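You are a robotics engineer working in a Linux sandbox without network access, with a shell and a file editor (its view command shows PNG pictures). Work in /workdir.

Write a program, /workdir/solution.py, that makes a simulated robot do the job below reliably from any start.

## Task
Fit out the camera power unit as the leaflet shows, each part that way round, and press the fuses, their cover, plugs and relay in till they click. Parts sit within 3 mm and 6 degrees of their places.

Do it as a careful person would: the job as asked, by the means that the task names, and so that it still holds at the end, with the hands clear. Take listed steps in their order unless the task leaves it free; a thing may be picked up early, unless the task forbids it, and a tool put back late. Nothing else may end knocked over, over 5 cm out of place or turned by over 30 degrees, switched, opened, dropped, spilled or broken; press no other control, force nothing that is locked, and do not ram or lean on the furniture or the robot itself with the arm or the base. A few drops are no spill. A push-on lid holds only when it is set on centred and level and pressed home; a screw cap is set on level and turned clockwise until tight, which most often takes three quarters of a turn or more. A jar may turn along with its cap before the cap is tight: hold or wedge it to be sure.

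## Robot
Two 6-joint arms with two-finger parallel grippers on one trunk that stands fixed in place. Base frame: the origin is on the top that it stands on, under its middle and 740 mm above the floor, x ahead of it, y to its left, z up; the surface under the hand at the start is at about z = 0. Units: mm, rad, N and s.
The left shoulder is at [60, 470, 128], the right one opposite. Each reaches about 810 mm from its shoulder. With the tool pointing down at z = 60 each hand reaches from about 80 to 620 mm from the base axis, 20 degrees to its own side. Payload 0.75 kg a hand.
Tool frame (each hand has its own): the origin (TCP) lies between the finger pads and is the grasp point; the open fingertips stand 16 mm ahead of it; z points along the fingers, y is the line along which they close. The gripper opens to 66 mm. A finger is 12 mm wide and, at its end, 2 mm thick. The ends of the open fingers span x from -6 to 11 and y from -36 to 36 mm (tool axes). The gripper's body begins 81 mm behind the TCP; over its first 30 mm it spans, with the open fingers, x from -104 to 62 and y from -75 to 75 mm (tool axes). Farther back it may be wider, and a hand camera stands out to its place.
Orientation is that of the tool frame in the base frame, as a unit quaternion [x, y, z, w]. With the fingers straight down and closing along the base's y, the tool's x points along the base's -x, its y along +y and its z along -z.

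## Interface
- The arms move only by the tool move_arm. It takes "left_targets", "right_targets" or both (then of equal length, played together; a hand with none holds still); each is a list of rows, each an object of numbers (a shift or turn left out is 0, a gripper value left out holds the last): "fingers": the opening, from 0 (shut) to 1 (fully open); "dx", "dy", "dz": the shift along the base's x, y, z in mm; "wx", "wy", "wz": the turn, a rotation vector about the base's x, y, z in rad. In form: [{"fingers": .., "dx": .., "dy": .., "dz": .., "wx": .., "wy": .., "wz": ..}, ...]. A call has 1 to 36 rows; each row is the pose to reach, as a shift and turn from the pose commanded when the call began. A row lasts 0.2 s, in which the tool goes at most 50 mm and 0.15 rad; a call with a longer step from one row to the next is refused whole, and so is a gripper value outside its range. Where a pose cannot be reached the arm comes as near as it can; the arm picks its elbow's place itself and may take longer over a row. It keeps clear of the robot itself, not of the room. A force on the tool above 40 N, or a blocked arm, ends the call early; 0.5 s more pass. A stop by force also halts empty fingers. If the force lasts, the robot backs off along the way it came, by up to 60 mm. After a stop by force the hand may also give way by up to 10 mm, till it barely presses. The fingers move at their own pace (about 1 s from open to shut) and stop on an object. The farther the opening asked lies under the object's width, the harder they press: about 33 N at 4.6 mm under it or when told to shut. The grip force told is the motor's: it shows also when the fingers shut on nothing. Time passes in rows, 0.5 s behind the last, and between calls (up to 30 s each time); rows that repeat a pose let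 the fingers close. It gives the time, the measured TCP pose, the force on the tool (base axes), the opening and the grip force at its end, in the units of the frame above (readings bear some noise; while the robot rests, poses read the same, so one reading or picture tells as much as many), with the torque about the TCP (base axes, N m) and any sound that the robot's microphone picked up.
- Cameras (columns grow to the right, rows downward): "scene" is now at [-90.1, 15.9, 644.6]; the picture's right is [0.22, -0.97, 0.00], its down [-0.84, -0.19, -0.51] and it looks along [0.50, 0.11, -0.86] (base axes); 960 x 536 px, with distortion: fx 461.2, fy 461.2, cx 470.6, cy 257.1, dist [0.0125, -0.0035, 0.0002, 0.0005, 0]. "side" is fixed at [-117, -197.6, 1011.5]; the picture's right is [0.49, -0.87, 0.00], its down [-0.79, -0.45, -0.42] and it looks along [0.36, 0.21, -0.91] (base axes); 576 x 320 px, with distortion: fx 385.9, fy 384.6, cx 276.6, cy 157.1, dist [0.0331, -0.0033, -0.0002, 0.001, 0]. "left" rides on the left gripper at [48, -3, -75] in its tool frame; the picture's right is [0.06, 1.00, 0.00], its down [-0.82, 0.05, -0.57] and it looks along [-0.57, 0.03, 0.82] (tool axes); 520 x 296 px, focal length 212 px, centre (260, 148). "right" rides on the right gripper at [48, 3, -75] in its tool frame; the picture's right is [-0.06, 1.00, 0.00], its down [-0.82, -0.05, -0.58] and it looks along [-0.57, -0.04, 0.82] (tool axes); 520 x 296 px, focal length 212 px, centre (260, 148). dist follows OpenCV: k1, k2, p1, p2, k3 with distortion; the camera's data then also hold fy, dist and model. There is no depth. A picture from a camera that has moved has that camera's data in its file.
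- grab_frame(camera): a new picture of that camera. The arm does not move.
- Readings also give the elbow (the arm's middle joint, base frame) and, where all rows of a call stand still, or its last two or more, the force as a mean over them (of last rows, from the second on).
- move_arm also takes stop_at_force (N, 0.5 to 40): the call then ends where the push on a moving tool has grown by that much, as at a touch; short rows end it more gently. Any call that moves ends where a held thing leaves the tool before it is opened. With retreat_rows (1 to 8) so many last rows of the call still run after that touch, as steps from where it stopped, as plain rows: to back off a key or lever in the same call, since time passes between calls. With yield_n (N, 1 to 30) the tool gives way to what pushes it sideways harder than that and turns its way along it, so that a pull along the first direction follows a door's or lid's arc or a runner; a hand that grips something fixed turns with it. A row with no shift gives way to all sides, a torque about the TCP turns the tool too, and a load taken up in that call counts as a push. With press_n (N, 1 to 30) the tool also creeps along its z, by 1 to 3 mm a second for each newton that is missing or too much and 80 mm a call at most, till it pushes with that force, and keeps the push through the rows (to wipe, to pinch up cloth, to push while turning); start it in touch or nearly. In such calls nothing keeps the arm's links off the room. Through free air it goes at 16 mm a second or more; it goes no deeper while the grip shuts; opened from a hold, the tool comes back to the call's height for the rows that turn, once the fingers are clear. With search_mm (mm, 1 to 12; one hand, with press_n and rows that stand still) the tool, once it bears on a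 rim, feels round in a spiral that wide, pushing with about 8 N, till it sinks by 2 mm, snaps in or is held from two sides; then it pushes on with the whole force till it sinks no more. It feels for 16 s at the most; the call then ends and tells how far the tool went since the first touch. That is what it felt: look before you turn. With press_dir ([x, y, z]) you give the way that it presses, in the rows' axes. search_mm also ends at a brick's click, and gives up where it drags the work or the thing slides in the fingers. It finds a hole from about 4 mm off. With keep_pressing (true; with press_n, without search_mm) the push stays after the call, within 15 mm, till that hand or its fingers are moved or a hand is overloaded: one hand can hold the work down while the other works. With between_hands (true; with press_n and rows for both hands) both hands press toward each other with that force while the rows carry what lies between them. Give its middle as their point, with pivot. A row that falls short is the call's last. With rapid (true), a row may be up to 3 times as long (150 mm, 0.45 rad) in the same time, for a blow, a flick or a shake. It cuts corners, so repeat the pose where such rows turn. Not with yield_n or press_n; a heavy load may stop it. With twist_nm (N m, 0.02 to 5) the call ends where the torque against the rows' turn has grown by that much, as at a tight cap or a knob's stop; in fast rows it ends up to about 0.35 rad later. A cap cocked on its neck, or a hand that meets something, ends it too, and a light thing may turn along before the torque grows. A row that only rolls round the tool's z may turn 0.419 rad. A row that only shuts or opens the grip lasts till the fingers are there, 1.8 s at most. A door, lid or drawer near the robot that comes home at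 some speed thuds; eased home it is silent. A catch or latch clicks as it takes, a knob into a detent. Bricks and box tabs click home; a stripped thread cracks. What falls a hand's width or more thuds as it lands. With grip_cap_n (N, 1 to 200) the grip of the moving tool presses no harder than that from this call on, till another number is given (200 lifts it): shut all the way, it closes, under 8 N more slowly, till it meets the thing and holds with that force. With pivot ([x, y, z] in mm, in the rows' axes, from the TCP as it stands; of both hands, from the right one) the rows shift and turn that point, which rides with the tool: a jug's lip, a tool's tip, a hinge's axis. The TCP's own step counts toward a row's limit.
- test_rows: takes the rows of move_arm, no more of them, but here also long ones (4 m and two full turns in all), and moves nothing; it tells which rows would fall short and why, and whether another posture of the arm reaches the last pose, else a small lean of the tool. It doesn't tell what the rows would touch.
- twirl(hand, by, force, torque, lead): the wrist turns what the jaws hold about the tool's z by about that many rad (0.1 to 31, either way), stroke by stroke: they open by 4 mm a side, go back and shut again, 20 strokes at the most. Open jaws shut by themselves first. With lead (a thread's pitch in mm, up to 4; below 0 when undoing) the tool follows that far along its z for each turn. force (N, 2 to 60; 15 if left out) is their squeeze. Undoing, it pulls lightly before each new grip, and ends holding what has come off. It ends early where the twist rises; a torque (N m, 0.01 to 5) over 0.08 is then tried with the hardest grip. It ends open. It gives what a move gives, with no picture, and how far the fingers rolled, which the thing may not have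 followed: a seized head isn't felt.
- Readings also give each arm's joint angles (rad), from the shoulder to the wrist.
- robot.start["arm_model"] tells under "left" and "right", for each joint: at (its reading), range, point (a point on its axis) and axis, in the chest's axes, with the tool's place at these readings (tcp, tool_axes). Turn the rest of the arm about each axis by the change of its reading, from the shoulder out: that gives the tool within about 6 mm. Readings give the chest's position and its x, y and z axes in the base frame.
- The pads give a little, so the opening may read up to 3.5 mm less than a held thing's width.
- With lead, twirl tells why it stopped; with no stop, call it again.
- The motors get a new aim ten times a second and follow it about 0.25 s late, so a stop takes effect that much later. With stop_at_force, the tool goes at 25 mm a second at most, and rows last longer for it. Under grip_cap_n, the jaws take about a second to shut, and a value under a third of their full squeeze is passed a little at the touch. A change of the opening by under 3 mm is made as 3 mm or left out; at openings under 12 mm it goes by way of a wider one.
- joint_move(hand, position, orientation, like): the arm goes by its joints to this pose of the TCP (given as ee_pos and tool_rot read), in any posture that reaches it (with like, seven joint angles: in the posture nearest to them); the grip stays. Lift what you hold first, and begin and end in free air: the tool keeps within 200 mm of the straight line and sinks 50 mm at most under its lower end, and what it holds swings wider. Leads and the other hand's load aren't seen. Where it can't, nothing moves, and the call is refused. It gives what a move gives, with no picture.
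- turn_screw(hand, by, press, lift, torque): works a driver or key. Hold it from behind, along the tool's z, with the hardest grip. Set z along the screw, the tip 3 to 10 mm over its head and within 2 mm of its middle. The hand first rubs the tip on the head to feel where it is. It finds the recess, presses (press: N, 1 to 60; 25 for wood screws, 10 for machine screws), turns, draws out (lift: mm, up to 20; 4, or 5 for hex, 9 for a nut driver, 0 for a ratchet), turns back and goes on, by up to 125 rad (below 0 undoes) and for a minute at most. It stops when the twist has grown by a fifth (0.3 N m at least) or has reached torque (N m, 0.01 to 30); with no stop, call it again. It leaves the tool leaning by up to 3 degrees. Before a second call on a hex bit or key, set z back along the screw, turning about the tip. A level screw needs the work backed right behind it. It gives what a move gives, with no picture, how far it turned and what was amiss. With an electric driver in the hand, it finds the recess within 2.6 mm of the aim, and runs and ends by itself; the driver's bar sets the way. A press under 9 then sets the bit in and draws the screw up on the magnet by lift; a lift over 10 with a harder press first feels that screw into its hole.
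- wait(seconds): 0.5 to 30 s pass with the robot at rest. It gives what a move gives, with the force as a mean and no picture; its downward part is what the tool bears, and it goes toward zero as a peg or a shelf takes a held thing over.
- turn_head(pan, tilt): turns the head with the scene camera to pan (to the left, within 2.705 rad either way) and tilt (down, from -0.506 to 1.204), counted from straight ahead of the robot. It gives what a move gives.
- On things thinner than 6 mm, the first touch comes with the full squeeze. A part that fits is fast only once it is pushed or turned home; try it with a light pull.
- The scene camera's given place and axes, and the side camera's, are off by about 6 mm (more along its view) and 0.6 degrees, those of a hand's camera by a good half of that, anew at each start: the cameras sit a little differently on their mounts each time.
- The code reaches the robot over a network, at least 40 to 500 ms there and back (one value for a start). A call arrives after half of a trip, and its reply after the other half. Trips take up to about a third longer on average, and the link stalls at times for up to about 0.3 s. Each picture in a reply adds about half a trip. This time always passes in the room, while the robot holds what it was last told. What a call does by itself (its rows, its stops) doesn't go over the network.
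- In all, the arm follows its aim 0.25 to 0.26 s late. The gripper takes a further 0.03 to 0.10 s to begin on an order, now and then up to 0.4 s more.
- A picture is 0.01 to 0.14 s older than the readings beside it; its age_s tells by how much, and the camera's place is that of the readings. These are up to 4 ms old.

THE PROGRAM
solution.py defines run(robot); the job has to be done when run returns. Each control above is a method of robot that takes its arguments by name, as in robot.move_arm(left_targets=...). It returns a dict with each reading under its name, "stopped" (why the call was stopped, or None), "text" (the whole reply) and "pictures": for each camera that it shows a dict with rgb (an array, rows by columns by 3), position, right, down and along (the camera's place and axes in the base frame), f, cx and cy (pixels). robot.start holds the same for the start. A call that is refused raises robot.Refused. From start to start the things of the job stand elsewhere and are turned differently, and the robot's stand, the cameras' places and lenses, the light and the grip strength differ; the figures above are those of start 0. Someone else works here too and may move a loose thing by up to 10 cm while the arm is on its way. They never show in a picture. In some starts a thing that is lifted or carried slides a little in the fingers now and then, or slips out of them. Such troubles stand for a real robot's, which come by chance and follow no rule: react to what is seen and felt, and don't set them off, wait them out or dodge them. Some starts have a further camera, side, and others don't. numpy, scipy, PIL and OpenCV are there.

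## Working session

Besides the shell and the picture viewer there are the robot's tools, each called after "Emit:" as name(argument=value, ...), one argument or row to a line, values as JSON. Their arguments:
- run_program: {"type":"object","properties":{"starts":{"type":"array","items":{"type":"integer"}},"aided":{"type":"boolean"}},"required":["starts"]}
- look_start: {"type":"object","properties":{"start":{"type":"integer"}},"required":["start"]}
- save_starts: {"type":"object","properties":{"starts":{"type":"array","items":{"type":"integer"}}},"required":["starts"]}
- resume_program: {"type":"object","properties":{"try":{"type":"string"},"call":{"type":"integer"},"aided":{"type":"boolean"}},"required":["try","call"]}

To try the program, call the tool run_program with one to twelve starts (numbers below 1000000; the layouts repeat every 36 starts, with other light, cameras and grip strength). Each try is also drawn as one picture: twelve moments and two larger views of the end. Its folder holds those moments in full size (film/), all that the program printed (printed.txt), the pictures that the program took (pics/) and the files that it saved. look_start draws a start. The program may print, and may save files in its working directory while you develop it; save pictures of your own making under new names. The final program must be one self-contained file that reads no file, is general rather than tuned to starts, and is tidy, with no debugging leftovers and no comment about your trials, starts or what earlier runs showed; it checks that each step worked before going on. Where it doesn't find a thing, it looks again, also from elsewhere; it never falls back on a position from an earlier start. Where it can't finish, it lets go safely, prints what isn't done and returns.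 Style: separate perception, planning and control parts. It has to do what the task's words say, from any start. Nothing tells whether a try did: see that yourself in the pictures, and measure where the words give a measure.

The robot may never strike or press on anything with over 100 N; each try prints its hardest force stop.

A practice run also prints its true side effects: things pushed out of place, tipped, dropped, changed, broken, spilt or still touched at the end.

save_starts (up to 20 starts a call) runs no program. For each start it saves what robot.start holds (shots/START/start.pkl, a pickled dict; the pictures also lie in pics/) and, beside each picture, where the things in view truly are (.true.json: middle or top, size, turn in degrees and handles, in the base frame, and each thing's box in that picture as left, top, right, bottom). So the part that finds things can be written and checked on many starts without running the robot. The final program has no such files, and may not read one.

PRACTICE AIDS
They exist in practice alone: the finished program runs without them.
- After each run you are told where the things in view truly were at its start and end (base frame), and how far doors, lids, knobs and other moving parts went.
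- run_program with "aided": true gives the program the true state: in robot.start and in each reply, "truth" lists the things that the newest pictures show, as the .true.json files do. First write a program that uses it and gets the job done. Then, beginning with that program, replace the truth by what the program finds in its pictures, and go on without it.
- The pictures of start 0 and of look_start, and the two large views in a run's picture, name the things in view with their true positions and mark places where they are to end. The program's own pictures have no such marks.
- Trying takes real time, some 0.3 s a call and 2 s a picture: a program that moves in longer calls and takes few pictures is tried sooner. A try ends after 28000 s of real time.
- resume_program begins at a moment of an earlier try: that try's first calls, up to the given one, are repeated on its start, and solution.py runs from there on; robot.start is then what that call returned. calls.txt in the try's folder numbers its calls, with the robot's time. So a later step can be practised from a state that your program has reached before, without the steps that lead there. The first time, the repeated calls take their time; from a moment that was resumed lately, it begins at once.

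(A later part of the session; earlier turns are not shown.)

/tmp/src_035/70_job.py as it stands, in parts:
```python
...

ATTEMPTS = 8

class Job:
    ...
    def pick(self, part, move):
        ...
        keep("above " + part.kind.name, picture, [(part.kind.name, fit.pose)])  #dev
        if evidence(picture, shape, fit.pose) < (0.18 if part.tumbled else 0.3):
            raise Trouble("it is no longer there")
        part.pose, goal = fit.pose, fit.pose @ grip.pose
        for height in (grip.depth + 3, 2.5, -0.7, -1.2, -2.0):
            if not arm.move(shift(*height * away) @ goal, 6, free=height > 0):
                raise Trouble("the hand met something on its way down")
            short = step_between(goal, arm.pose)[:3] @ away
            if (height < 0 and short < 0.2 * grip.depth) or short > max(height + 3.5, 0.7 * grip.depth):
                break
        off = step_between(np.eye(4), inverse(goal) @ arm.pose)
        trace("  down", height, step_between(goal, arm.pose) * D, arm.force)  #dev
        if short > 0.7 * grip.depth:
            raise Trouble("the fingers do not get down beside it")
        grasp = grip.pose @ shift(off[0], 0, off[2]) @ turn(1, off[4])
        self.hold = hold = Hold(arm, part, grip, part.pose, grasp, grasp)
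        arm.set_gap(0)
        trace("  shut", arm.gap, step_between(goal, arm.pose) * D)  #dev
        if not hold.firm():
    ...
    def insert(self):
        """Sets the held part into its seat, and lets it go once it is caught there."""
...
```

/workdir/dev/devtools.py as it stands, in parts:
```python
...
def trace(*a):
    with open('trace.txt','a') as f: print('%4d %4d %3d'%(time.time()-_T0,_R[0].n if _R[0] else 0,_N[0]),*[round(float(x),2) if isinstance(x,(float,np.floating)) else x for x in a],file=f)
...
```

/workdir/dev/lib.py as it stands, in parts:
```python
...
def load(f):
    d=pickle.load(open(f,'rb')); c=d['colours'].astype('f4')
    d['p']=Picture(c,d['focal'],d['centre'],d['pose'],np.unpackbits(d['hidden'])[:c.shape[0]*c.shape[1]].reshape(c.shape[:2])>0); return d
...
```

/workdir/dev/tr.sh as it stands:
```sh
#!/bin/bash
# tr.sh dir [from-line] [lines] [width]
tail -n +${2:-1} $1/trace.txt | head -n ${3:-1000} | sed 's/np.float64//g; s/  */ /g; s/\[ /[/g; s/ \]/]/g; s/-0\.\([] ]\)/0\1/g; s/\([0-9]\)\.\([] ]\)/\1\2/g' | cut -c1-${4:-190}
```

View /workdir/view/a.png

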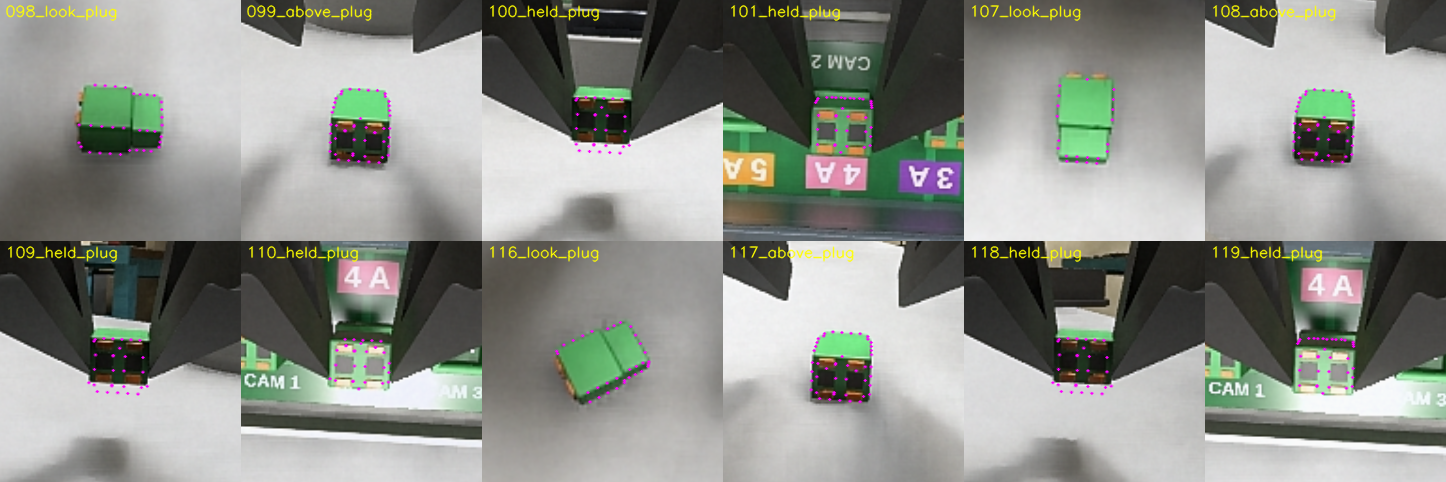

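```bash
cd /workdir; f(){ dev/tr.sh runs/036_start$1 1 4000 170 | awk -v a=$2 -v b=$3 '$2>=a && $2<=b' | grep -v 'chassis\|spotted\|CHECK' ; echo; }; f 84 438 456; f 84 540 570;  f 100 462 495; f 90 75 100
```

```text
 599 441 96 located plug score 1.34 lead 0.57 tint 0.91 0.93 52 [159 -0.8 6.6] [-1 0 0.1] was [160 0 6]
 599 441 98 pick plug left cost 0.0 gap 29.5 depth 10.5 width 15.5 [-0.7 0 -0.7] 
 603 443 98 above 0.96 [0.1 0.2 -0.3 -0.2 1.6 -0.6] ev 0.76
 604 446 99 down -0.7 [0.3 -0.9 0.5 -0.3 -0.3 0.1] [1.5 -3.8 5]
 605 447 99 shut 14.5 [-0.3 -0.4 -1.9 -0.1 0.1 0.2]
 607 449 99 held 14.5 LOOSE [-0.1 0.1 0 -0.1 0 0] ev 0.16
 611 451 100 held 14.5 SLID [-5.3 0.3 2 0 -2.7 -0.1] ev 0.59
 611 451 101 off seat [-0.4 1.8 13.6 1.2 2.5 -0.1] [-0.4 -1.8 6.8] TRUE [-2 3 17.9] y90 t2
 611 451 101 TROUBLE it has moved in the fingers
 618 456 101 held 14.5 LOOSE [0.6 -0.1 -0.8 0 -1 0.1] ev 0.63

 764 542 122 fallen plug score 1.48 tint 0.96 [162.8 -38.2 6.5] [-1 0 0] was [158.3 -36.9 17.4]
 764 542 125 pick plug left cost 0.0 gap 29.5 depth 10.5 width 15.5 [-0.6 -0.4 -0.7] 
 770 545 125 above 0.94 [-0.2 0.1 0.2 0.1 0.3 0.3] ev 0.76
 772 548 126 down -0.7 [0.7 -1.1 1 -0.2 -0.2 0.1] [-8 15.3 4.6]
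 772 549 126 shut 14.5 [2 -2.8 0.6 -0.6 -0.6 0.4]
 774 551 126 held 14.5 [-0.5 0 -0.2 0.2 -1.4 -0.1] ev 0.72
 780 554 127 held 14.5 [0.6 -0.1 0.4 0.1 -0.5 0] ev 0.56
 780 554 128 off seat [1 0.1 19.4 0.4 -0.1 -0.6] [-0.9 -1.9 6.9] TRUE [2 0 18.9] y89 t2
 781 556 128 held 14.5 [1.2 -0.1 0.8 0.1 0.5 0.1] ev 0.54
 781 556 129 off seat [2 -0.2 13.6 0.4 -1.2 -0.3] [-0.9 1 5.2] TRUE [2 0 12.9] y90 t2
 782 557 129 lined up 3 [0.4 0.3 10.9 0.2 0 -0.2]
 784 559 129 lowered 3.0 [0.8 -0.6 7.5 -0.2 -0.1 0.1] [-4.7 1.6 15.1]
 793 560 129 TEXT the left tool went since the first touch: [-3.0, 1.6, -5.2] | stopped in row 2 (left hand): it sank and bears again, or is held from two sides
 793 560 129 felt in [236.6 156.7 41.3] [-1.4 0.2 1]
 794 561 129 settled [236.6 156.7 41.3] [-1.7 7.8 -3.7]
 795 562 129 push 6 [-1.7 -0.2 1.3 0.1 0.3 -0.3] [-4.2 11.6 11.2] [0 0]
 796 563 129 push 11 [-1.5 -0.3 1.2 -0.1 0.2 -0.2] [-4.8 5.8 19.4] [0.9 0.1]
 797 564 129 push 16 [-1.5 -0.4 0.6 -0.1 0.2 -0.1] [-5.6 4.7 24.2] [1.6 0.3]
 798 565 129 held 14.5 [-0.3 0 0 0 0.3 0.1] ev 0.41
 798 565 130 off seat [-3.2 -0.3 0.3 -0.3 0.6 -0.2] [-5.6 4.7 24.2] TRUE [-1 0 -0.1] y91 t6
 803 570 130 inspect plug [-0.5 -1.1 2.1 -1.5 2.3 -1.4] ev [58 57 39 36] TRUE [0 0 -0.1] y90 t0

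 771 462 110 held 32.9 [0.1 0 -0.1 0 0 0] ev 0.61
 771 462 111 off seat [-1.5 -0.6 24.4 -0.1 0.4 0.4] [1.4 -1.3 6.1] TRUE [-1 -1 25.5] y-89 t1
 773 464 111 held 32.9 [0 0 0 0 -0.1 -0.1] ev 0.57
 773 464 112 off seat [-0.2 0.1 17.1 0.4 0.2 0.1] [1 -1 5.6] TRUE [0 0 18.5] y-90 t0
 774 465 112 lined up 3 [-0.4 0.3 14.1 0.2 -0.1 -0.1]
 780 470 112 lowered 0.1 [-0.4 0.9 0.3 0 -0.2 0] [-4.9 5 2.3]
 782 471 112 push 6 [-0.5 1.2 -1 0 -0.1 -0.2] [-3.2 2.5 5.5] [0 0]
 783 472 112 push 11 [-0.5 1.1 -1.5 0 0 -0.2] [1.5 -0.7 13.5] [0.3 -0.6]
 785 473 112 push 16 [-0.6 1 -1.7 0.1 0 -0.2] [1.7 -1 16.7] [0.5 -1.2]
 786 474 112 held 32.9 [-0.2 -0.1 -0.2 -0.1 -0.6 -0.2] ev 0.59
 786 474 113 off seat [-0.2 0.8 -2 0.4 0.1 0.1] [1.7 -1 16.7] TRUE [0 0 -0.5] y-90 t0
 793 479 113 inspect fuse cover [0.2 0 -1.1 0.1 0.5 0.2] ev [63 45 29 29] TRUE [0 0 -0.5] y-90 t0
 797 485 114 push 6 [-0.5 -0.1 -0.7 -0.1 0.1 0.1] [1 -1.3 13.9] [0 0]
 798 486 114 push 11 [-0.4 -0.2 -0.7 0 0.2 0.1] [-6.1 8.5 12.4] [0.3 0]
 800 487 114 push 16 [-0.3 -0.1 -0.6 0 0.2 0.1] [3.2 -1.4 22.7] [0.5 0.1]
 804 488 114 push 21 [-0.3 -0.1 -0.6 0 0.2 0.1] [-0.5 0.9 26.2] [0.7 0.2]
 805 489 114 TEXT stopped in row 4 (left hand): the force on the tool passed its limit at 40 N (the readings are from after the stop)
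 805 489 114 push 26 [-0.4 -0.2 -0.4 0 0.2 0.1] [-3 4.3 -0.9] [0.8 0.2]
 808 493 114 inspect fuse cover [0.2 0.1 -1.3 0.2 0.6 0.2] ev [61 44 30 30] TRUE [0 0 -0.5] y-90 t0

 157 75 14 held 42.8 [-1.4 0.1 -0.6 -0.1 0 0.4] ev 0.65
 162 77 15 held 42.8 [0.2 -0.1 -0.5 0.2 1.2 0.6] ev 0.67
 162 77 16 off seat [-2 -1.6 25.8 1 0.7 -0.8] [2.5 -4.1 1.6] TRUE [-2.1 1 25.9] y-90 t1
 164 79 16 held 42.8 [-0.3 -0.1 0.2 0 0 0] ev 0.62
 164 79 17 off seat [0.5 2.5 12.6 -0.8 0 0.7] [15.4 -22.2 -3.6] TRUE [0.9 4 13.9] y-89 t1
 167 83 17 lined up 0.5 [1.1 -0.8 10.1 -0.2 -0.2 0.1]
 170 86 17 lowered 3.0 [0.2 -0.2 6.9 -0.1 0 0] [-2.2 2 2.8]
 178 87 17 TEXT the left tool went since the first touch: [-1.6, 0.6, 0.1] | stopped in row 2 (left hand): the force on the tool passed its limit at 40 N (the readings ar
 178 87 17 felt in [361.3 36.2 51] [-2.1 0.9 -0.1]
 179 88 17 settled [361.3 36.2 51.1] [0 -1 -7.1]
 180 89 17 held 42.8 [0.5 -0.1 0 0.1 1 -0.2] ev 0.65
 180 89 18 off seat [-1.4 -0.5 -0.9 -0.6 -0.8 -0.1] [0 -1 -7.1] TRUE [-1.1 1 -0.1] y-90 t0
 186 94 18 inspect battery [0.1 -1 0.6 -2.2 -0.7 0.2] ev [62 62 62 62] TRUE [-1.1 1 -0.1] y-90 t0
```

```bash
cd /workdir; grep -h " down " runs/035_start83/trace.txt | head -3 | cut -c1-150; python3 - <<'E'
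import re,glob,numpy as np
rows=[]
for f in glob.glob('/workdir/runs/03[346]*/trace.txt'):
    L=open(f).read().split('\n')
    for i,l in enumerate(L):
        m=re.search(r'  down (\S+) \[(.*?)\] \[(.*?)\]',l)
        if m:
            o=np.array(m[2].split(),float); F=np.array(m[3].split(),float); rows.append((float(m[1]),o[2],F[2],'TROUBLE' in L[i+1],f.split('/')[3]))
ok=np.array([r[:3] for r in rows if not r[3]]); print(len(ok),np.percentile(ok[:,2],[1,10,50,90,99]))
for r in rows:
    if r[3]: print(r)
E
```

```text
 259  235  56   down 2.5 [ 1.9 -2.   7.1 -1.1 -0.3  0.2] [-0.6  1.5 15.4]
 259  235  56 TROUBLE the fingers do not get down beside it
 293  253  62   down 2.5 [-0.1 -1.9 10.1 -0.9 -0.3  0. ] [-6.9  7.7 25. ]
688 [-3.513  2.3    5.6    7.8   12.313]
(2.5, np.float64(7.7), np.float64(4.7), True, '036_start88')
(7.7, np.float64(11.6), np.float64(5.6), True, '036_start100')
(2.5, np.float64(6.8), np.float64(3.1), True, '036_start100')
(21.0, np.float64(24.7), np.float64(5.4), True, '036_start100')
(13.5, np.float64(17.3), np.float64(5.7), True, '036_start101')
(-2.0, np.float64(6.8), np.float64(23.2), True, '034_start83')
(-2.0, np.float64(8.4), np.float64(32.3), True, '034_start83')
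(-2.0, np.float64(8.4), np.float64(25.1), True, '034_start83')
(-2.0, np.float64(7.3), np.float64(26.8), True, '034_start83')
(-2.0, np.float64(6.7), np.float64(27.9), True, '034_start83')
(-2.0, np.float64(11.5), np.float64(26.2), True, '034_start83')
```

```bash
cd /workdir; python3 - <<'E'
import sys
sys.path.insert(0,'dev'); from ed import sub
sub('70_job.py','''            if (height < 0 and short < 0.2 * grip.depth) or short > max(height + 3.5, 0.7 * grip.depth):
                break
''','''            blocked = short > max(height + 3.5, 0.7 * grip.depth) and arm.force[2] > 10
            if blocked or (height < 0 and short < 0.2 * grip.depth):
                break
''')
sub('70_job.py','ATTEMPTS = 8','ATTEMPTS = 12')
E
python3 build.py dev
```

```text
2698 lines
```

Emit:
run_program(
  starts=[102,103,104,105,106,107,108,109,110,111,112,113],
  aided=true,
)

```text
start 102: the program ran to its end; ended at 1916 s after 890 calls; force stops 0; side effects: none; picture: runs/037_start102/film.png
truly, at the start (base frame, mm): supply module middle [248.0, 340.0, 17.0], turned 11.0 degrees; backup battery middle [377.0, 337.0, 26.0], turned 80.0 degrees; purple fuse middle [454.0, -138.0, 3.0], turned 159.0 degrees; pink fuse middle [495.0, -38.0, 3.0], turned 37.0 degrees; orange fuse middle [164.0, -212.0, 3.0], turned -176.0 degrees; red fuse middle [363.0, -130.0, 3.0], turned -83.0 degrees; output plug middle [482.0, -84.0, 6.0], turned 87.0 degrees; output plug middle [168.0, -166.0, 6.0], turned -103.0 degrees; output plug middle [374.0, -92.0, 6.0], turned 7.0 degrees; output plug middle [182.0, -70.0, 6.0], turned 64.0 degrees; blue relay middle [496.0, 106.0, 14.0], turned 161.0 degrees; fuse cover middle [475.0, 228.0, 14.0], turned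 -72.0 degrees; fuse stand middle [278.0, -145.0, 8.0], turned -90.0 degrees; power unit chassis middle [313.0, 100.0, 11.0], turned -90.0 degrees; leaflet middle [637.0, 100.0, 133.0], turned -90.0 degrees; sensor board middle [296.0, -376.0, 23.0], turned -90.0 degrees
truly, at the end (base frame, mm): supply module middle [370.0, 159.0, 23.0], turned -90.0 degrees; backup battery middle [369.0, 41.0, 32.0], turned -90.0 degrees; purple fuse middle [297.0, 191.0, 22.0], turned -91.0 degrees; pink fuse middle [297.0, 157.0, 22.0], turned 90.0 degrees; orange fuse middle [297.0, 123.0, 22.0], turned 90.0 degrees; red fuse middle [297.0, 89.0, 22.0], turned -90.0 degrees; output plug middle [247.0, 191.0, 24.0], turned 89.0 degrees; output plug middle [247.0, 89.0, 24.0], turned 89.0 degrees; output plug middle [247.0, 157.0, 24.0], turned 90.0 degrees; output plug middle [247.0, 123.0, 24.0], turned 90.0 degrees; blue relay middle [283.0, 24.0, 31.0], turned 179.0 degrees; fuse cover middle [297.0, 140.0, 24.0], turned -90.0 degrees; power board middle [296.0, -464.0, 21.0], turned -90.0 degrees; diode ring middle [380.0, -464.0, 19.0], turned -90.0 degrees; sensor board middle [296.0, -376.0, 23.0], turned -90.0 degrees; ribbed parts board middle [338.0, -420.0, 8.0], turned -90.0 degrees
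All parts are fitted.

start 103: the program ran to its end; ended at 2484 s after 929 calls; force stops 0; side effects: none; picture: runs/037_start103/film.png
truly, at the start (base frame, mm): supply module middle [259.0, 509.0, 17.0], turned 13.0 degrees; backup battery middle [161.0, 353.0, 26.0], turned -136.0 degrees; purple fuse middle [109.0, 16.0, 3.0], turned -53.0 degrees; pink fuse middle [69.0, 76.0, 3.0], turned -11.0 degrees; orange fuse middle [232.0, -169.0, 9.0], turned -118.0 degrees; red fuse middle [332.0, -217.0, 3.0], turned 62.0 degrees; output plug middle [390.0, 312.0, 6.0], turned -46.0 degrees; output plug middle [408.0, 107.0, 6.0], turned 135.0 degrees; output plug middle [90.0, -218.0, 6.0], turned -15.0 degrees; output plug middle [421.0, -114.0, 6.0], turned 125.0 degrees; blue relay middle [331.0, -62.0, 14.0], turned -175.0 degrees; fuse cover middle [307.0, 382.0, 14.0], turned -107.0 degrees; diode ring middle [330.0, -414.0, 19.0], turned -90.0 degrees; leaflet middle [587.0, -570.0, 133.0], turned -90.0 degrees; sealing ring middle [330.0, -326.0, 18.0], turned -90.0 degrees; power board middle [246.0, -414.0, 21.0], turned -90.0 degrees
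truly, at the end (base frame, mm): supply module middle [319.0, 209.0, 23.0], turned -90.0 degrees; backup battery middle [319.0, 90.0, 32.0], turned -90.0 degrees; purple fuse middle [247.0, 241.0, 22.0], turned -90.0 degrees; pink fuse middle [247.0, 207.0, 22.0], turned -90.0 degrees; orange fuse middle [247.0, 173.0, 22.0], turned -89.0 degrees; red fuse middle [247.0, 139.0, 22.0], turned -90.0 degrees; output plug middle [197.0, 139.0, 24.0], turned 90.0 degrees; output plug middle [197.0, 207.0, 24.0], turned 90.0 degrees; output plug middle [197.0, 173.0, 24.0], turned 89.0 degrees; output plug middle [197.0, 241.0, 24.0], turned 90.0 degrees; blue relay middle [233.0, 74.0, 31.0], turned 180.0 degrees; fuse cover middle [247.0, 190.0, 24.0], turned -90.0 degrees; diode ring middle [330.0, -414.0, 19.0], turned -90.0 degrees; power board middle [246.0, -414.0, 21.0], turned -90.0 degrees; ribbed parts board middle [288.0, -370.0, 8.0], turned -90.0 degrees; sealing ring middle [330.0, -326.0, 18.0], turned -90.0 degrees
All parts are fitted.

start 104: the program ran to its end; ended at 1630 s after 804 calls; force stops 0; side effects: none; picture: runs/037_start104/film.png
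truly, at the start (base frame, mm): supply module middle [72.0, 266.0, 17.0], turned -69.0 degrees; backup battery middle [406.0, 372.0, 26.0], turned -122.0 degrees; purple fuse middle [142.0, 94.0, 3.0], turned 137.0 degrees; pink fuse middle [161.0, 32.0, 3.0], turned -84.0 degrees; orange fuse middle [387.0, -80.0, 3.0], turned -133.0 degrees; red fuse middle [410.0, -143.0, 3.0], turned -14.0 degrees; output plug middle [105.0, -141.0, 6.0], turned -175.0 degrees; output plug middle [470.0, 7.0, 6.0], turned 78.0 degrees; output plug middle [193.0, -240.0, 6.0], turned 64.0 degrees; output plug middle [138.0, -101.0, 6.0], turned 98.0 degrees; blue relay middle [495.0, 62.0, 14.0], turned -144.0 degrees; fuse cover middle [466.0, 184.0, 14.0], turned 87.0 degrees; fuse stand middle [278.0, -145.0, 8.0], turned -90.0 degrees; power unit chassis middle [313.0, 100.0, 11.0], turned -90.0 degrees; sensor board middle [296.0, -376.0, 23.0], turned -90.0 degrees; sealing ring middle [380.0, -376.0, 18.0], turned -90.0 degrees
truly, at the end (base frame, mm): supply module middle [369.0, 160.0, 23.0], turned -90.0 degrees; backup battery middle [369.0, 41.0, 32.0], turned -90.0 degrees; purple fuse middle [297.0, 191.0, 22.0], turned 91.0 degrees; pink fuse middle [297.0, 157.0, 22.0], turned 91.0 degrees; orange fuse middle [297.0, 123.0, 22.0], turned 89.0 degrees; red fuse middle [297.0, 89.0, 22.0], turned 90.0 degrees; output plug middle [247.0, 123.0, 24.0], turned 90.0 degrees; output plug middle [247.0, 157.0, 24.0], turned 90.0 degrees; output plug middle [247.0, 191.0, 24.0], turned 90.0 degrees; output plug middle [247.0, 89.0, 24.0], turned 90.0 degrees; blue relay middle [283.0, 24.0, 31.0], turned 180.0 degrees; fuse cover middle [297.0, 140.0, 24.0], turned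 90.0 degrees; power board middle [296.0, -464.0, 21.0], turned -90.0 degrees; diode ring middle [380.0, -464.0, 19.0], turned -90.0 degrees; sensor board middle [296.0, -376.0, 23.0], turned -90.0 degrees; ribbed parts board middle [338.0, -420.0, 8.0], turned -90.0 degrees
All parts are fitted.

start 105: the program ran to its end; ended at 1797 s after 793 calls; force stops 0; side effects: none; picture: runs/037_start105/film.png
truly, at the start (base frame, mm): supply module middle [292.0, 509.0, 17.0], turned 112.0 degrees; backup battery middle [225.0, 405.0, 26.0], turned 7.0 degrees; purple fuse middle [134.0, 352.0, 3.0], turned 106.0 degrees; pink fuse middle [131.0, -41.0, 3.0], turned -134.0 degrees; orange fuse middle [89.0, -66.0, 3.0], turned 31.0 degrees; red fuse middle [417.0, -68.0, 3.0], turned 29.0 degrees; output plug middle [404.0, 162.0, 6.0], turned -90.0 degrees; output plug middle [440.0, 74.0, 6.0], turned 22.0 degrees; output plug middle [352.0, -59.0, 6.0], turned 131.0 degrees; output plug middle [182.0, -210.0, 6.0], turned 167.0 degrees; blue relay middle [-16.0, -88.0, 14.0], turned -23.0 degrees; fuse cover middle [407.0, 449.0, 14.0], turned 91.0 degrees; fuse stand middle [228.0, -45.0, 8.0], turned -90.0 degrees; power unit chassis middle [263.0, 200.0, 11.0], turned -90.0 degrees; sealing ring middle [330.0, -276.0, 18.0], turned -90.0 degrees; sensor board middle [246.0, -276.0, 23.0], turned -90.0 degrees
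truly, at the end (base frame, mm): supply module middle [318.0, 259.0, 23.0], turned -90.0 degrees; backup battery middle [319.0, 141.0, 32.0], turned -90.0 degrees; purple fuse middle [247.0, 291.0, 22.0], turned -91.0 degrees; pink fuse middle [247.0, 257.0, 22.0], turned -93.0 degrees; orange fuse middle [247.0, 223.0, 22.0], turned -91.0 degrees; red fuse middle [247.0, 189.0, 22.0], turned -91.0 degrees; output plug middle [197.0, 189.0, 24.0], turned 90.0 degrees; output plug middle [197.0, 257.0, 24.0], turned 90.0 degrees; output plug middle [197.0, 291.0, 24.0], turned 90.0 degrees; output plug middle [197.0, 223.0, 24.0], turned 90.0 degrees; blue relay middle [233.0, 124.0, 31.0], turned 180.0 degrees; fuse cover middle [247.0, 240.0, 24.0], turned 90.0 degrees; diode ring middle [330.0, -364.0, 19.0], turned -90.0 degrees; power board middle [246.0, -364.0, 21.0], turned -90.0 degrees; ribbed parts board middle [288.0, -320.0, 8.0], turned -90.0 degrees; sealing ring middle [330.0, -276.0, 18.0], turned -90.0 degrees
All parts are fitted.

start 106: the program ran to its end; ended at 1675 s after 802 calls; force stops 0; side effects: none; picture: runs/037_start106/film.png
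truly, at the start (base frame, mm): supply module middle [317.0, 306.0, 17.0], turned 114.0 degrees; backup battery middle [195.0, 311.0, 26.0], turned 29.0 degrees; purple fuse middle [453.0, 11.0, 3.0], turned -53.0 degrees; pink fuse middle [113.0, 29.0, 3.0], turned 26.0 degrees; orange fuse middle [344.0, -263.0, 3.0], turned 109.0 degrees; red fuse middle [127.0, -63.0, 3.0], turned -8.0 degrees; output plug middle [475.0, 81.0, 6.0], turned 151.0 degrees; output plug middle [504.0, -8.0, 6.0], turned 43.0 degrees; output plug middle [62.0, 86.0, 6.0], turned -12.0 degrees; output plug middle [477.0, -169.0, 6.0], turned -47.0 degrees; blue relay middle [380.0, -189.0, 14.0], turned 57.0 degrees; fuse cover middle [443.0, 356.0, 14.0], turned 41.0 degrees; fuse stand middle [278.0, -145.0, 8.0], turned -90.0 degrees; power unit chassis middle [313.0, 100.0, 11.0], turned -90.0 degrees; sensor board middle [296.0, -376.0, 23.0], turned -90.0 degrees; sealing ring middle [380.0, -376.0, 18.0], turned -90.0 degrees
truly, at the end (base frame, mm): supply module middle [370.0, 159.0, 23.0], turned -90.0 degrees; backup battery middle [369.0, 40.0, 32.0], turned -90.0 degrees; purple fuse middle [297.0, 191.0, 22.0], turned -89.0 degrees; pink fuse middle [297.0, 157.0, 22.0], turned 91.0 degrees; orange fuse middle [297.0, 123.0, 22.0], turned -90.0 degrees; red fuse middle [297.0, 89.0, 22.0], turned -90.0 degrees; output plug middle [247.0, 157.0, 24.0], turned 90.0 degrees; output plug middle [247.0, 123.0, 24.0], turned 90.0 degrees; output plug middle [247.0, 89.0, 24.0], turned 90.0 degrees; output plug middle [247.0, 191.0, 24.0], turned 89.0 degrees; blue relay middle [283.0, 24.0, 31.0], turned 180.0 degrees; fuse cover middle [297.0, 140.0, 24.0], turned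 90.0 degrees; power board middle [296.0, -464.0, 21.0], turned -90.0 degrees; diode ring middle [380.0, -464.0, 19.0], turned -90.0 degrees; sensor board middle [296.0, -376.0, 23.0], turned -90.0 degrees; ribbed parts board middle [338.0, -420.0, 8.0], turned -90.0 degrees
All parts are fitted.

start 107: the program ran to its end; ended at 1839 s after 753 calls; force stops 0; side effects: none; picture: runs/037_start107/film.png
truly, at the start (base frame, mm): supply module middle [90.0, 308.0, 17.0], turned 121.0 degrees; backup battery middle [275.0, 363.0, 26.0], turned 69.0 degrees; purple fuse middle [344.0, -208.0, 3.0], turned -21.0 degrees; pink fuse middle [407.0, -121.0, 3.0], turned -6.0 degrees; orange fuse middle [80.0, -136.0, 3.0], turned -108.0 degrees; red fuse middle [422.0, 239.0, 3.0], turned -55.0 degrees; output plug middle [471.0, -156.0, 6.0], turned 90.0 degrees; output plug middle [310.0, -14.0, 12.0], turned 80.0 degrees; output plug middle [212.0, -221.0, 6.0], turned -156.0 degrees; output plug middle [122.0, 46.0, 6.0], turned 77.0 degrees; blue relay middle [415.0, 55.0, 14.0], turned -150.0 degrees; fuse cover middle [409.0, 410.0, 14.0], turned -116.0 degrees; fuse stand middle [299.0, -79.0, 8.0], turned -93.0 degrees; power unit chassis middle [263.0, 150.0, 11.0], turned -90.0 degrees; sealing ring middle [330.0, -326.0, 18.0], turned -90.0 degrees; sensor board middle [246.0, -326.0, 23.0], turned -90.0 degrees
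truly, at the end (base frame, mm): supply module middle [319.0, 210.0, 23.0], turned -90.0 degrees; backup battery middle [319.0, 91.0, 32.0], turned -90.0 degrees; purple fuse middle [247.0, 241.0, 22.0], turned -91.0 degrees; pink fuse middle [247.0, 207.0, 22.0], turned -89.0 degrees; orange fuse middle [247.0, 173.0, 22.0], turned -90.0 degrees; red fuse middle [247.0, 139.0, 22.0], turned -90.0 degrees; output plug middle [197.0, 241.0, 24.0], turned 90.0 degrees; output plug middle [197.0, 139.0, 24.0], turned 90.0 degrees; output plug middle [197.0, 173.0, 24.0], turned 90.0 degrees; output plug middle [197.0, 207.0, 24.0], turned 90.0 degrees; blue relay middle [233.0, 74.0, 31.0], turned 180.0 degrees; fuse cover middle [247.0, 190.0, 24.0], turned 90.0 degrees; diode ring middle [330.0, -414.0, 19.0], turned -90.0 degrees; power board middle [246.0, -414.0, 21.0], turned -90.0 degrees; ribbed parts board middle [288.0, -370.0, 8.0], turned -90.0 degrees; sealing ring middle [330.0, -326.0, 18.0], turned -90.0 degrees
All parts are fitted.

start 108: the program ran to its end; ended at 1656 s after 790 calls; force stops 0; side effects: none; picture: runs/037_start108/film.png
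truly, at the start (base frame, mm): supply module middle [58.0, 185.0, 17.0], turned -67.0 degrees; backup battery middle [424.0, 316.0, 26.0], turned 66.0 degrees; purple fuse middle [262.0, -302.0, 3.0], turned 141.0 degrees; pink fuse middle [158.0, -50.0, 3.0], turned -170.0 degrees; orange fuse middle [231.0, -49.0, 3.0], turned -62.0 degrees; red fuse middle [393.0, -111.0, 3.0], turned -25.0 degrees; output plug middle [449.0, 132.0, 6.0], turned 156.0 degrees; output plug middle [346.0, -159.0, 6.0], turned -103.0 degrees; output plug middle [451.0, 37.0, 6.0], turned -66.0 degrees; output plug middle [437.0, -193.0, 6.0], turned -71.0 degrees; blue relay middle [167.0, 27.0, 14.0], turned 30.0 degrees; fuse cover middle [215.0, 313.0, 14.0], turned -138.0 degrees; fuse stand middle [278.0, -145.0, 8.0], turned -90.0 degrees; power unit chassis middle [313.0, 100.0, 11.0], turned -90.0 degrees; leaflet middle [594.0, 185.0, 133.0], turned -85.0 degrees; sealing ring middle [380.0, -376.0, 18.0], turned -90.0 degrees
truly, at the end (base frame, mm): supply module middle [370.0, 159.0, 23.0], turned -90.0 degrees; backup battery middle [370.0, 40.0, 32.0], turned -90.0 degrees; purple fuse middle [297.0, 191.0, 22.0], turned -90.0 degrees; pink fuse middle [297.0, 157.0, 22.0], turned -89.0 degrees; orange fuse middle [297.0, 123.0, 22.0], turned -90.0 degrees; red fuse middle [297.0, 89.0, 23.0], turned 90.0 degrees; output plug middle [247.0, 157.0, 24.0], turned 90.0 degrees; output plug middle [247.0, 89.0, 24.0], turned 89.0 degrees; output plug middle [247.0, 123.0, 24.0], turned 90.0 degrees; output plug middle [247.0, 191.0, 24.0], turned 89.0 degrees; blue relay middle [283.0, 24.0, 31.0], turned 179.0 degrees; fuse cover middle [297.0, 140.0, 24.0],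 turned 90.0 degrees; power board middle [296.0, -464.0, 21.0], turned -90.0 degrees; diode ring middle [380.0, -464.0, 19.0], turned -90.0 degrees; sensor board middle [296.0, -376.0, 23.0], turned -90.0 degrees; ribbed parts board middle [338.0, -420.0, 8.0], turned -90.0 degrees
All parts are fitted.

start 109: the program ran to its end; ended at 1881 s after 790 calls; force stops 0; side effects: none; picture: runs/037_start109/film.png
truly, at the start (base frame, mm): supply module middle [250.0, 389.0, 17.0], turned 155.0 degrees; backup battery middle [125.0, 2.0, 26.0], turned 4.0 degrees; purple fuse middle [481.0, -242.0, 3.0], turned 131.0 degrees; pink fuse middle [249.0, -210.0, 6.0], turned -84.0 degrees; orange fuse middle [361.0, -206.0, 6.0], turned 1.0 degrees; red fuse middle [424.0, -159.0, 3.0], turned -32.0 degrees; output plug middle [182.0, -187.0, 6.0], turned -123.0 degrees; output plug middle [99.0, -121.0, 6.0], turned -77.0 degrees; output plug middle [163.0, -130.0, 6.0], turned -87.0 degrees; output plug middle [524.0, -204.0, 6.0], turned 21.0 degrees; blue relay middle [503.0, 165.0, 14.0], turned 145.0 degrees; fuse cover middle [419.0, 331.0, 14.0], turned -70.0 degrees; power unit chassis middle [313.0, 100.0, 11.0], turned -90.0 degrees; fuse stand middle [302.0, -126.0, 8.0], turned -91.0 degrees; leaflet middle [637.0, 100.0, 133.0], turned -90.0 degrees; sensor board middle [296.0, -376.0, 23.0], turned -90.0 degrees
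truly, at the end (base frame, mm): supply module middle [369.0, 160.0, 23.0], turned -90.0 degrees; backup battery middle [369.0, 41.0, 32.0], turned -90.0 degrees; purple fuse middle [297.0, 191.0, 22.0], turned -89.0 degrees; pink fuse middle [297.0, 157.0, 22.0], turned -90.0 degrees; orange fuse middle [297.0, 123.0, 22.0], turned -91.0 degrees; red fuse middle [297.0, 89.0, 22.0], turned -92.0 degrees; output plug middle [247.0, 123.0, 24.0], turned 89.0 degrees; output plug middle [247.0, 89.0, 24.0], turned 89.0 degrees; output plug middle [247.0, 157.0, 24.0], turned 89.0 degrees; output plug middle [247.0, 191.0, 24.0], turned 90.0 degrees; blue relay middle [283.0, 24.0, 31.0], turned 179.0 degrees; fuse cover middle [297.0, 140.0, 24.0], turned -90.0 degrees; power board middle [296.0, -464.0, 21.0], turned -90.0 degrees; diode ring middle [380.0, -464.0, 19.0], turned -90.0 degrees; sensor board middle [296.0, -376.0, 23.0], turned -90.0 degrees; ribbed parts board middle [338.0, -420.0, 8.0], turned -90.0 degrees
All parts are fitted.

start 110: the program ran to its end; ended at 1475 s after 748 calls; force stops 0; side effects: none; picture: runs/037_start110/film.png
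truly, at the start (base frame, mm): supply module middle [238.0, 414.0, 17.0], turned 153.0 degrees; backup battery middle [360.0, 402.0, 26.0], turned -67.0 degrees; purple fuse middle [340.0, -56.0, 6.0], turned 20.0 degrees; pink fuse middle [316.0, -184.0, 3.0], turned 64.0 degrees; orange fuse middle [374.0, 32.0, 3.0], turned -1.0 degrees; red fuse middle [139.0, 158.0, 3.0], turned 98.0 degrees; output plug middle [83.0, -70.0, 6.0], turned 88.0 degrees; output plug middle [70.0, 78.0, 6.0], turned 108.0 degrees; output plug middle [116.0, 258.0, 6.0], turned 17.0 degrees; output plug middle [75.0, 143.0, 6.0], turned -1.0 degrees; blue relay middle [378.0, -122.0, 14.0], turned 174.0 degrees; fuse cover middle [515.0, 535.0, 14.0], turned 142.0 degrees; diode ring middle [380.0, -364.0, 19.0], turned -90.0 degrees; power board middle [296.0, -364.0, 21.0], turned -90.0 degrees; ribbed parts board middle [338.0, -320.0, 8.0], turned -90.0 degrees; tail cap middle [403.0, -655.0, 39.0], turned -78.0 degrees
truly, at the end (base frame, mm): supply module middle [369.0, 259.0, 23.0], turned -90.0 degrees; backup battery middle [369.0, 141.0, 32.0], turned -90.0 degrees; purple fuse middle [297.0, 291.0, 22.0], turned -90.0 degrees; pink fuse middle [297.0, 257.0, 22.0], turned -91.0 degrees; orange fuse middle [297.0, 223.0, 22.0], turned -90.0 degrees; red fuse middle [297.0, 189.0, 22.0], turned -90.0 degrees; output plug middle [247.0, 257.0, 24.0], turned 87.0 degrees; output plug middle [247.0, 223.0, 24.0], turned 90.0 degrees; output plug middle [247.0, 291.0, 24.0], turned 89.0 degrees; output plug middle [247.0, 189.0, 24.0], turned 89.0 degrees; blue relay middle [283.0, 124.0, 31.0], turned 180.0 degrees; fuse cover middle [297.0, 240.0, 24.0], turned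 90.0 degrees; power board middle [296.0, -364.0, 21.0], turned -90.0 degrees; diode ring middle [380.0, -364.0, 19.0], turned -90.0 degrees; ribbed parts board middle [338.0, -320.0, 8.0], turned -90.0 degrees; sensor board middle [296.0, -276.0, 23.0], turned -90.0 degrees
All parts are fitted.

start 111: the program ran to its end; ended at 1766 s after 840 calls; force stops 0; side effects: none; picture: runs/037_start111/film.png
truly, at the start (base frame, mm): supply module middle [82.0, 257.0, 17.0], turned 82.0 degrees; backup battery middle [358.0, 322.0, 26.0], turned -169.0 degrees; purple fuse middle [172.0, -57.0, 3.0], turned 153.0 degrees; pink fuse middle [455.0, -65.0, 3.0], turned 19.0 degrees; orange fuse middle [381.0, -78.0, 3.0], turned 49.0 degrees; red fuse middle [183.0, -131.0, 3.0], turned 74.0 degrees; output plug middle [146.0, -182.0, 6.0], turned 43.0 degrees; output plug middle [473.0, -109.0, 6.0], turned -3.0 degrees; output plug middle [524.0, -217.0, 6.0], turned -114.0 degrees; output plug middle [485.0, 172.0, 6.0], turned 3.0 degrees; blue relay middle [382.0, -135.0, 14.0], turned 104.0 degrees; fuse cover middle [335.0, 417.0, 14.0], turned -11.0 degrees; fuse stand middle [278.0, -145.0, 8.0], turned -90.0 degrees; power unit chassis middle [313.0, 100.0, 11.0], turned -90.0 degrees; leaflet middle [617.0, 177.0, 133.0], turned -91.0 degrees; sealing ring middle [380.0, -376.0, 18.0], turned -90.0 degrees
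truly, at the end (base frame, mm): supply module middle [369.0, 160.0, 23.0], turned -90.0 degrees; backup battery middle [369.0, 41.0, 32.0], turned -90.0 degrees; purple fuse middle [297.0, 191.0, 22.0], turned -91.0 degrees; pink fuse middle [297.0, 157.0, 22.0], turned -89.0 degrees; orange fuse middle [297.0, 123.0, 22.0], turned -91.0 degrees; red fuse middle [297.0, 89.0, 22.0], turned -90.0 degrees; output plug middle [247.0, 157.0, 24.0], turned 90.0 degrees; output plug middle [247.0, 123.0, 24.0], turned 90.0 degrees; output plug middle [247.0, 89.0, 24.0], turned 90.0 degrees; output plug middle [247.0, 191.0, 24.0], turned 90.0 degrees; blue relay middle [283.0, 25.0, 31.0], turned 180.0 degrees; fuse cover middle [297.0, 140.0, 24.0], turned 90.0 degrees; power board middle [296.0, -464.0, 21.0], turned -90.0 degrees; diode ring middle [380.0, -464.0, 19.0], turned -90.0 degrees; sensor board middle [296.0, -376.0, 23.0], turned -90.0 degrees; ribbed parts board middle [338.0, -420.0, 8.0], turned -90.0 degrees
All parts are fitted.

start 112: the program ran to its end; ended at 1586 s after 790 calls; force stops 0; side effects: none; picture: runs/037_start112/film.png
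truly, at the start (base frame, mm): supply module middle [267.0, 350.0, 17.0], turned 27.0 degrees; backup battery middle [55.0, 124.0, 26.0], turned 117.0 degrees; purple fuse middle [339.0, -102.0, 3.0], turned -79.0 degrees; pink fuse middle [427.0, 155.0, 3.0], turned -83.0 degrees; orange fuse middle [397.0, 76.0, 3.0], turned 127.0 degrees; red fuse middle [133.0, -180.0, 3.0], turned 135.0 degrees; output plug middle [443.0, 36.0, 6.0], turned -140.0 degrees; output plug middle [352.0, -204.0, 6.0], turned 83.0 degrees; output plug middle [88.0, 34.0, 6.0], turned -93.0 degrees; output plug middle [143.0, -244.0, 6.0], turned 93.0 degrees; blue relay middle [459.0, -114.0, 14.0], turned -27.0 degrees; fuse cover middle [408.0, 355.0, 14.0], turned -133.0 degrees; fuse stand middle [228.0, -95.0, 8.0], turned -90.0 degrees; power unit chassis middle [263.0, 150.0, 11.0], turned -90.0 degrees; sealing ring middle [330.0, -326.0, 18.0], turned -90.0 degrees; leaflet middle [577.0, 146.0, 133.0], turned -90.0 degrees
truly, at the end (base frame, mm): supply module middle [320.0, 209.0, 23.0], turned -90.0 degrees; backup battery middle [319.0, 89.0, 32.0], turned -90.0 degrees; purple fuse middle [247.0, 241.0, 22.0], turned -90.0 degrees; pink fuse middle [247.0, 207.0, 22.0], turned 90.0 degrees; orange fuse middle [247.0, 173.0, 22.0], turned -90.0 degrees; red fuse middle [247.0, 139.0, 22.0], turned -89.0 degrees; output plug middle [197.0, 207.0, 24.0], turned 90.0 degrees; output plug middle [197.0, 241.0, 24.0], turned 90.0 degrees; output plug middle [197.0, 139.0, 24.0], turned 90.0 degrees; output plug middle [197.0, 173.0, 24.0], turned 90.0 degrees; blue relay middle [233.0, 74.0, 31.0], turned 179.0 degrees; fuse cover middle [247.0, 190.0, 24.0], turned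 90.0 degrees; diode ring middle [330.0, -414.0, 19.0], turned -90.0 degrees; power board middle [246.0, -414.0, 21.0], turned -90.0 degrees; ribbed parts board middle [288.0, -370.0, 8.0], turned -90.0 degrees; sealing ring middle [330.0, -326.0, 18.0], turned -90.0 degrees
All parts are fitted.

start 113: the program ran to its end; ended at 1728 s after 789 calls; force stops 0; side effects: none; picture: runs/037_start113/film.png
truly, at the start (base frame, mm): supply module middle [69.0, 294.0, 17.0], turned 138.0 degrees; backup battery middle [303.0, 410.0, 26.0], turned -122.0 degrees; purple fuse middle [298.0, 21.0, 9.0], turned -48.0 degrees; pink fuse middle [286.0, -111.0, 9.0], turned -175.0 degrees; orange fuse middle [101.0, 15.0, 3.0], turned 167.0 degrees; red fuse middle [450.0, -33.0, 3.0], turned -8.0 degrees; output plug middle [453.0, 380.0, 6.0], turned 34.0 degrees; output plug middle [159.0, 253.0, 6.0], turned 24.0 degrees; output plug middle [60.0, -78.0, 6.0], turned 65.0 degrees; output plug middle [425.0, 10.0, 6.0], turned 171.0 degrees; blue relay middle [470.0, 87.0, 14.0], turned 113.0 degrees; fuse cover middle [386.0, 535.0, 14.0], turned -89.0 degrees; diode ring middle [380.0, -364.0, 19.0], turned -90.0 degrees; power board middle [296.0, -364.0, 21.0], turned -90.0 degrees; ribbed parts board middle [338.0, -320.0, 8.0], turned -90.0 degrees; tail cap middle [403.0, -655.0, 39.0], turned -78.0 degrees
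truly, at the end (base frame, mm): supply module middle [369.0, 260.0, 23.0], turned -90.0 degrees; backup battery middle [368.0, 141.0, 32.0], turned -90.0 degrees; purple fuse middle [297.0, 291.0, 22.0], turned -91.0 degrees; pink fuse middle [297.0, 257.0, 22.0], turned -89.0 degrees; orange fuse middle [297.0, 223.0, 22.0], turned 91.0 degrees; red fuse middle [297.0, 189.0, 22.0], turned -90.0 degrees; output plug middle [247.0, 223.0, 24.0], turned 91.0 degrees; output plug middle [247.0, 257.0, 24.0], turned 90.0 degrees; output plug middle [247.0, 189.0, 24.0], turned 89.0 degrees; output plug middle [247.0, 291.0, 24.0], turned 90.0 degrees; blue relay middle [283.0, 124.0, 31.0], turned 179.0 degrees; fuse cover middle [297.0, 240.0, 24.0], turned 90.0 degrees; power board middle [296.0, -364.0, 21.0], turned -90.0 degrees; diode ring middle [380.0, -364.0, 19.0], turned -90.0 degrees; ribbed parts board middle [338.0, -320.0, 8.0], turned -90.0 degrees; sensor board middle [296.0, -276.0, 23.0], turned -90.0 degrees
All parts are fitted.
```

```bash
cd /workdir; cat > dev/sw.sh <<'E'
#!/bin/bash
for d in runs/$1_*; do echo "== $d"; dev/tr.sh $d 1 4000 ${2:-130} | grep 'TROUBLE\|DROP\|FAILED\|SLID\|LOOSE\|VERDICT\|stopped in\| lost\|shove \|pop' | grep -v 'since the first touch'; done
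E
chmod +x dev/sw.sh; dev/sw.sh 037; dev/tr.sh runs/037_start108 1 4000 150 | grep -A22 'insert red' | grep -v chassis;  dev/tr.sh runs/037_start108 1 4000 150 | grep 'inspect red'; python3 -c "
import pickle;print([t for t in pickle.load(open('runs/037_start108/keep/end.pkl','rb')) if 'red' in t['name']])"
```

```text
== runs/037_start102
 146 43 6 held 51.6 SLID [-0.5 0.1 4.8 -0.2 -2 -0.1] ev 0.7
 240 80 15 held 42.8 SLID [0.3 0 4.4 0.5 1.2 0.5] ev 0.66
 360 148 28 TROUBLE it is not where it seemed to be
1799 890 208 VERDICT GOOD
== runs/037_start103
 180 62 13 shove battery left [38.8 37.6 0] cost 2.45 [0.3 0.3 -0.9]
 239 85 17 TROUBLE the hand met something on its way down
 314 103 23 TROUBLE the hand met something on its way down
 386 117 28 shove battery left [13.6 13.3 0] cost 0.97 [0.5 0.5 -0.8]
 443 137 32 TROUBLE the hand met something on its way down
 515 157 38 TROUBLE the hand met something on its way down
 602 171 43 shove battery left [13.6 13.3 0] cost 0.98 [0.5 0.4 -0.8]
2308 929 220 VERDICT GOOD
== runs/037_start104
 441 211 48 TROUBLE it did not sit right
1643 804 185 VERDICT GOOD
== runs/037_start105
1099 521 118 TROUBLE it is no longer there
1632 793 183 VERDICT GOOD
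== runs/037_start106
1600 802 181 VERDICT GOOD
== runs/037_start107
1785 753 169 VERDICT GOOD
== runs/037_start108
 295 126 24 TROUBLE the arm has no free way
1591 790 181 VERDICT GOOD
== runs/037_start109
 513 215 44 TROUBLE it is not where it seemed to be
1838 790 184 VERDICT GOOD
== runs/037_start110
1411 748 171 VERDICT GOOD
== runs/037_start111
1676 840 193 VERDICT GOOD
== runs/037_start112
1600 790 178 VERDICT GOOD
== runs/037_start113
 124 42 6 held 51.6 SLID [-0.6 0.1 6.1 0 -0.5 0.1] ev 0.64
 431 196 44 TROUBLE it is not where it seemed to be
1624 789 186 VERDICT GOOD
 756 343 76 CHECKPOINT 343 insert red fuse
 757 344 76 held 17.7 [0.1 0.1 -0.1 0.1 -0.4 -0.3] ev 0.6
 757 344 77 off seat [1.3 -1.9 22.1 0.1 0.3 0.7] [1.2 0 4.4] TRUE [1 -1 22.8] y91 t1
 759 346 77 held 17.7 [0.1 0.1 -0.1 0.1 -0.5 -0.2] ev 0.59
 759 346 78 off seat [-1 -1.1 16.5 0 0.2 -0.4] [2.1 -2.1 4.9] TRUE [-1 0 16.8] y90 t1
 762 349 78 lined up 1 [0 0.4 10.5 0.4 0.3 -0.2]
 767 352 78 lowered 3.0 [-0.3 -0.2 7.4 -0.6 -0.4 -0.4] [0.1 1.5 9.6]
 770 353 78 push 6 [-0.3 1.7 5.2 0.2 0.7 0.5] [4.3 -1.4 6.8] [0 0]
 772 354 78 push 11 [-0.3 1.4 3.5 0.1 0 0] [1.1 -0.4 11.1] [0.1 -0.8]
 774 355 78 push 16 [-0.5 1.7 0.6 0.4 0.1 0.1] [0 0.9 18.3] [0.3 -1.6]
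 775 356 78 held 17.7 [0.4 0 0.3 0 0.4 0] ev 0.4
 775 356 79 off seat [-0.1 1.3 0.7 -0.7 0 -0.1] [0 0.9 18.3] TRUE [0 1 1.9] y90 t7
 784 361 79 inspect red fuse [-0.1 0.1 3.8 -2.9 0.3 0] ev [61 61 61 61] TRUE [0 1 1.9] y90 t6
 789 367 80 TEXT heard: snap
 789 367 80 push 6 [0.1 -0.2 0.2 0.2 0 0] [5.8 -10.1 11.2] [0 0]
 792 370 80 inspect red fuse [-0.3 -0.2 2.3 -3.3 0.3 -0.1] ev [60 59 59 59] TRUE [0 1 0.9] y90 t6
 792 370 81 CHECKPOINT 370 check supply
 784 361 79 inspect red fuse [-0.1 0.1 3.8 -2.9 0.3 0] ev [61 61 61 61] TRUE [0 1 1.9] y90 t6
 792 370 80 inspect red fuse [-0.3 -0.2 2.3 -3.3 0.3 -0.1] ev [60 59 59 59] TRUE [0 1 0.9] y90 t6
 811 382 86 inspect red fuse [-0.2 0 1.6 -3.4 0.4 0.2] ev [63 62 62 62] TRUE [0 1 0.9] y90 t6
[{'name': 'red fuse', 'centre': [297.0, 89.0, 23.0], 'size': [5.0, 19.0, 19.0], 'yaw': 90.0, 'tilt': 2, 'foot_top_z': [13.0, 32.0]}]
```

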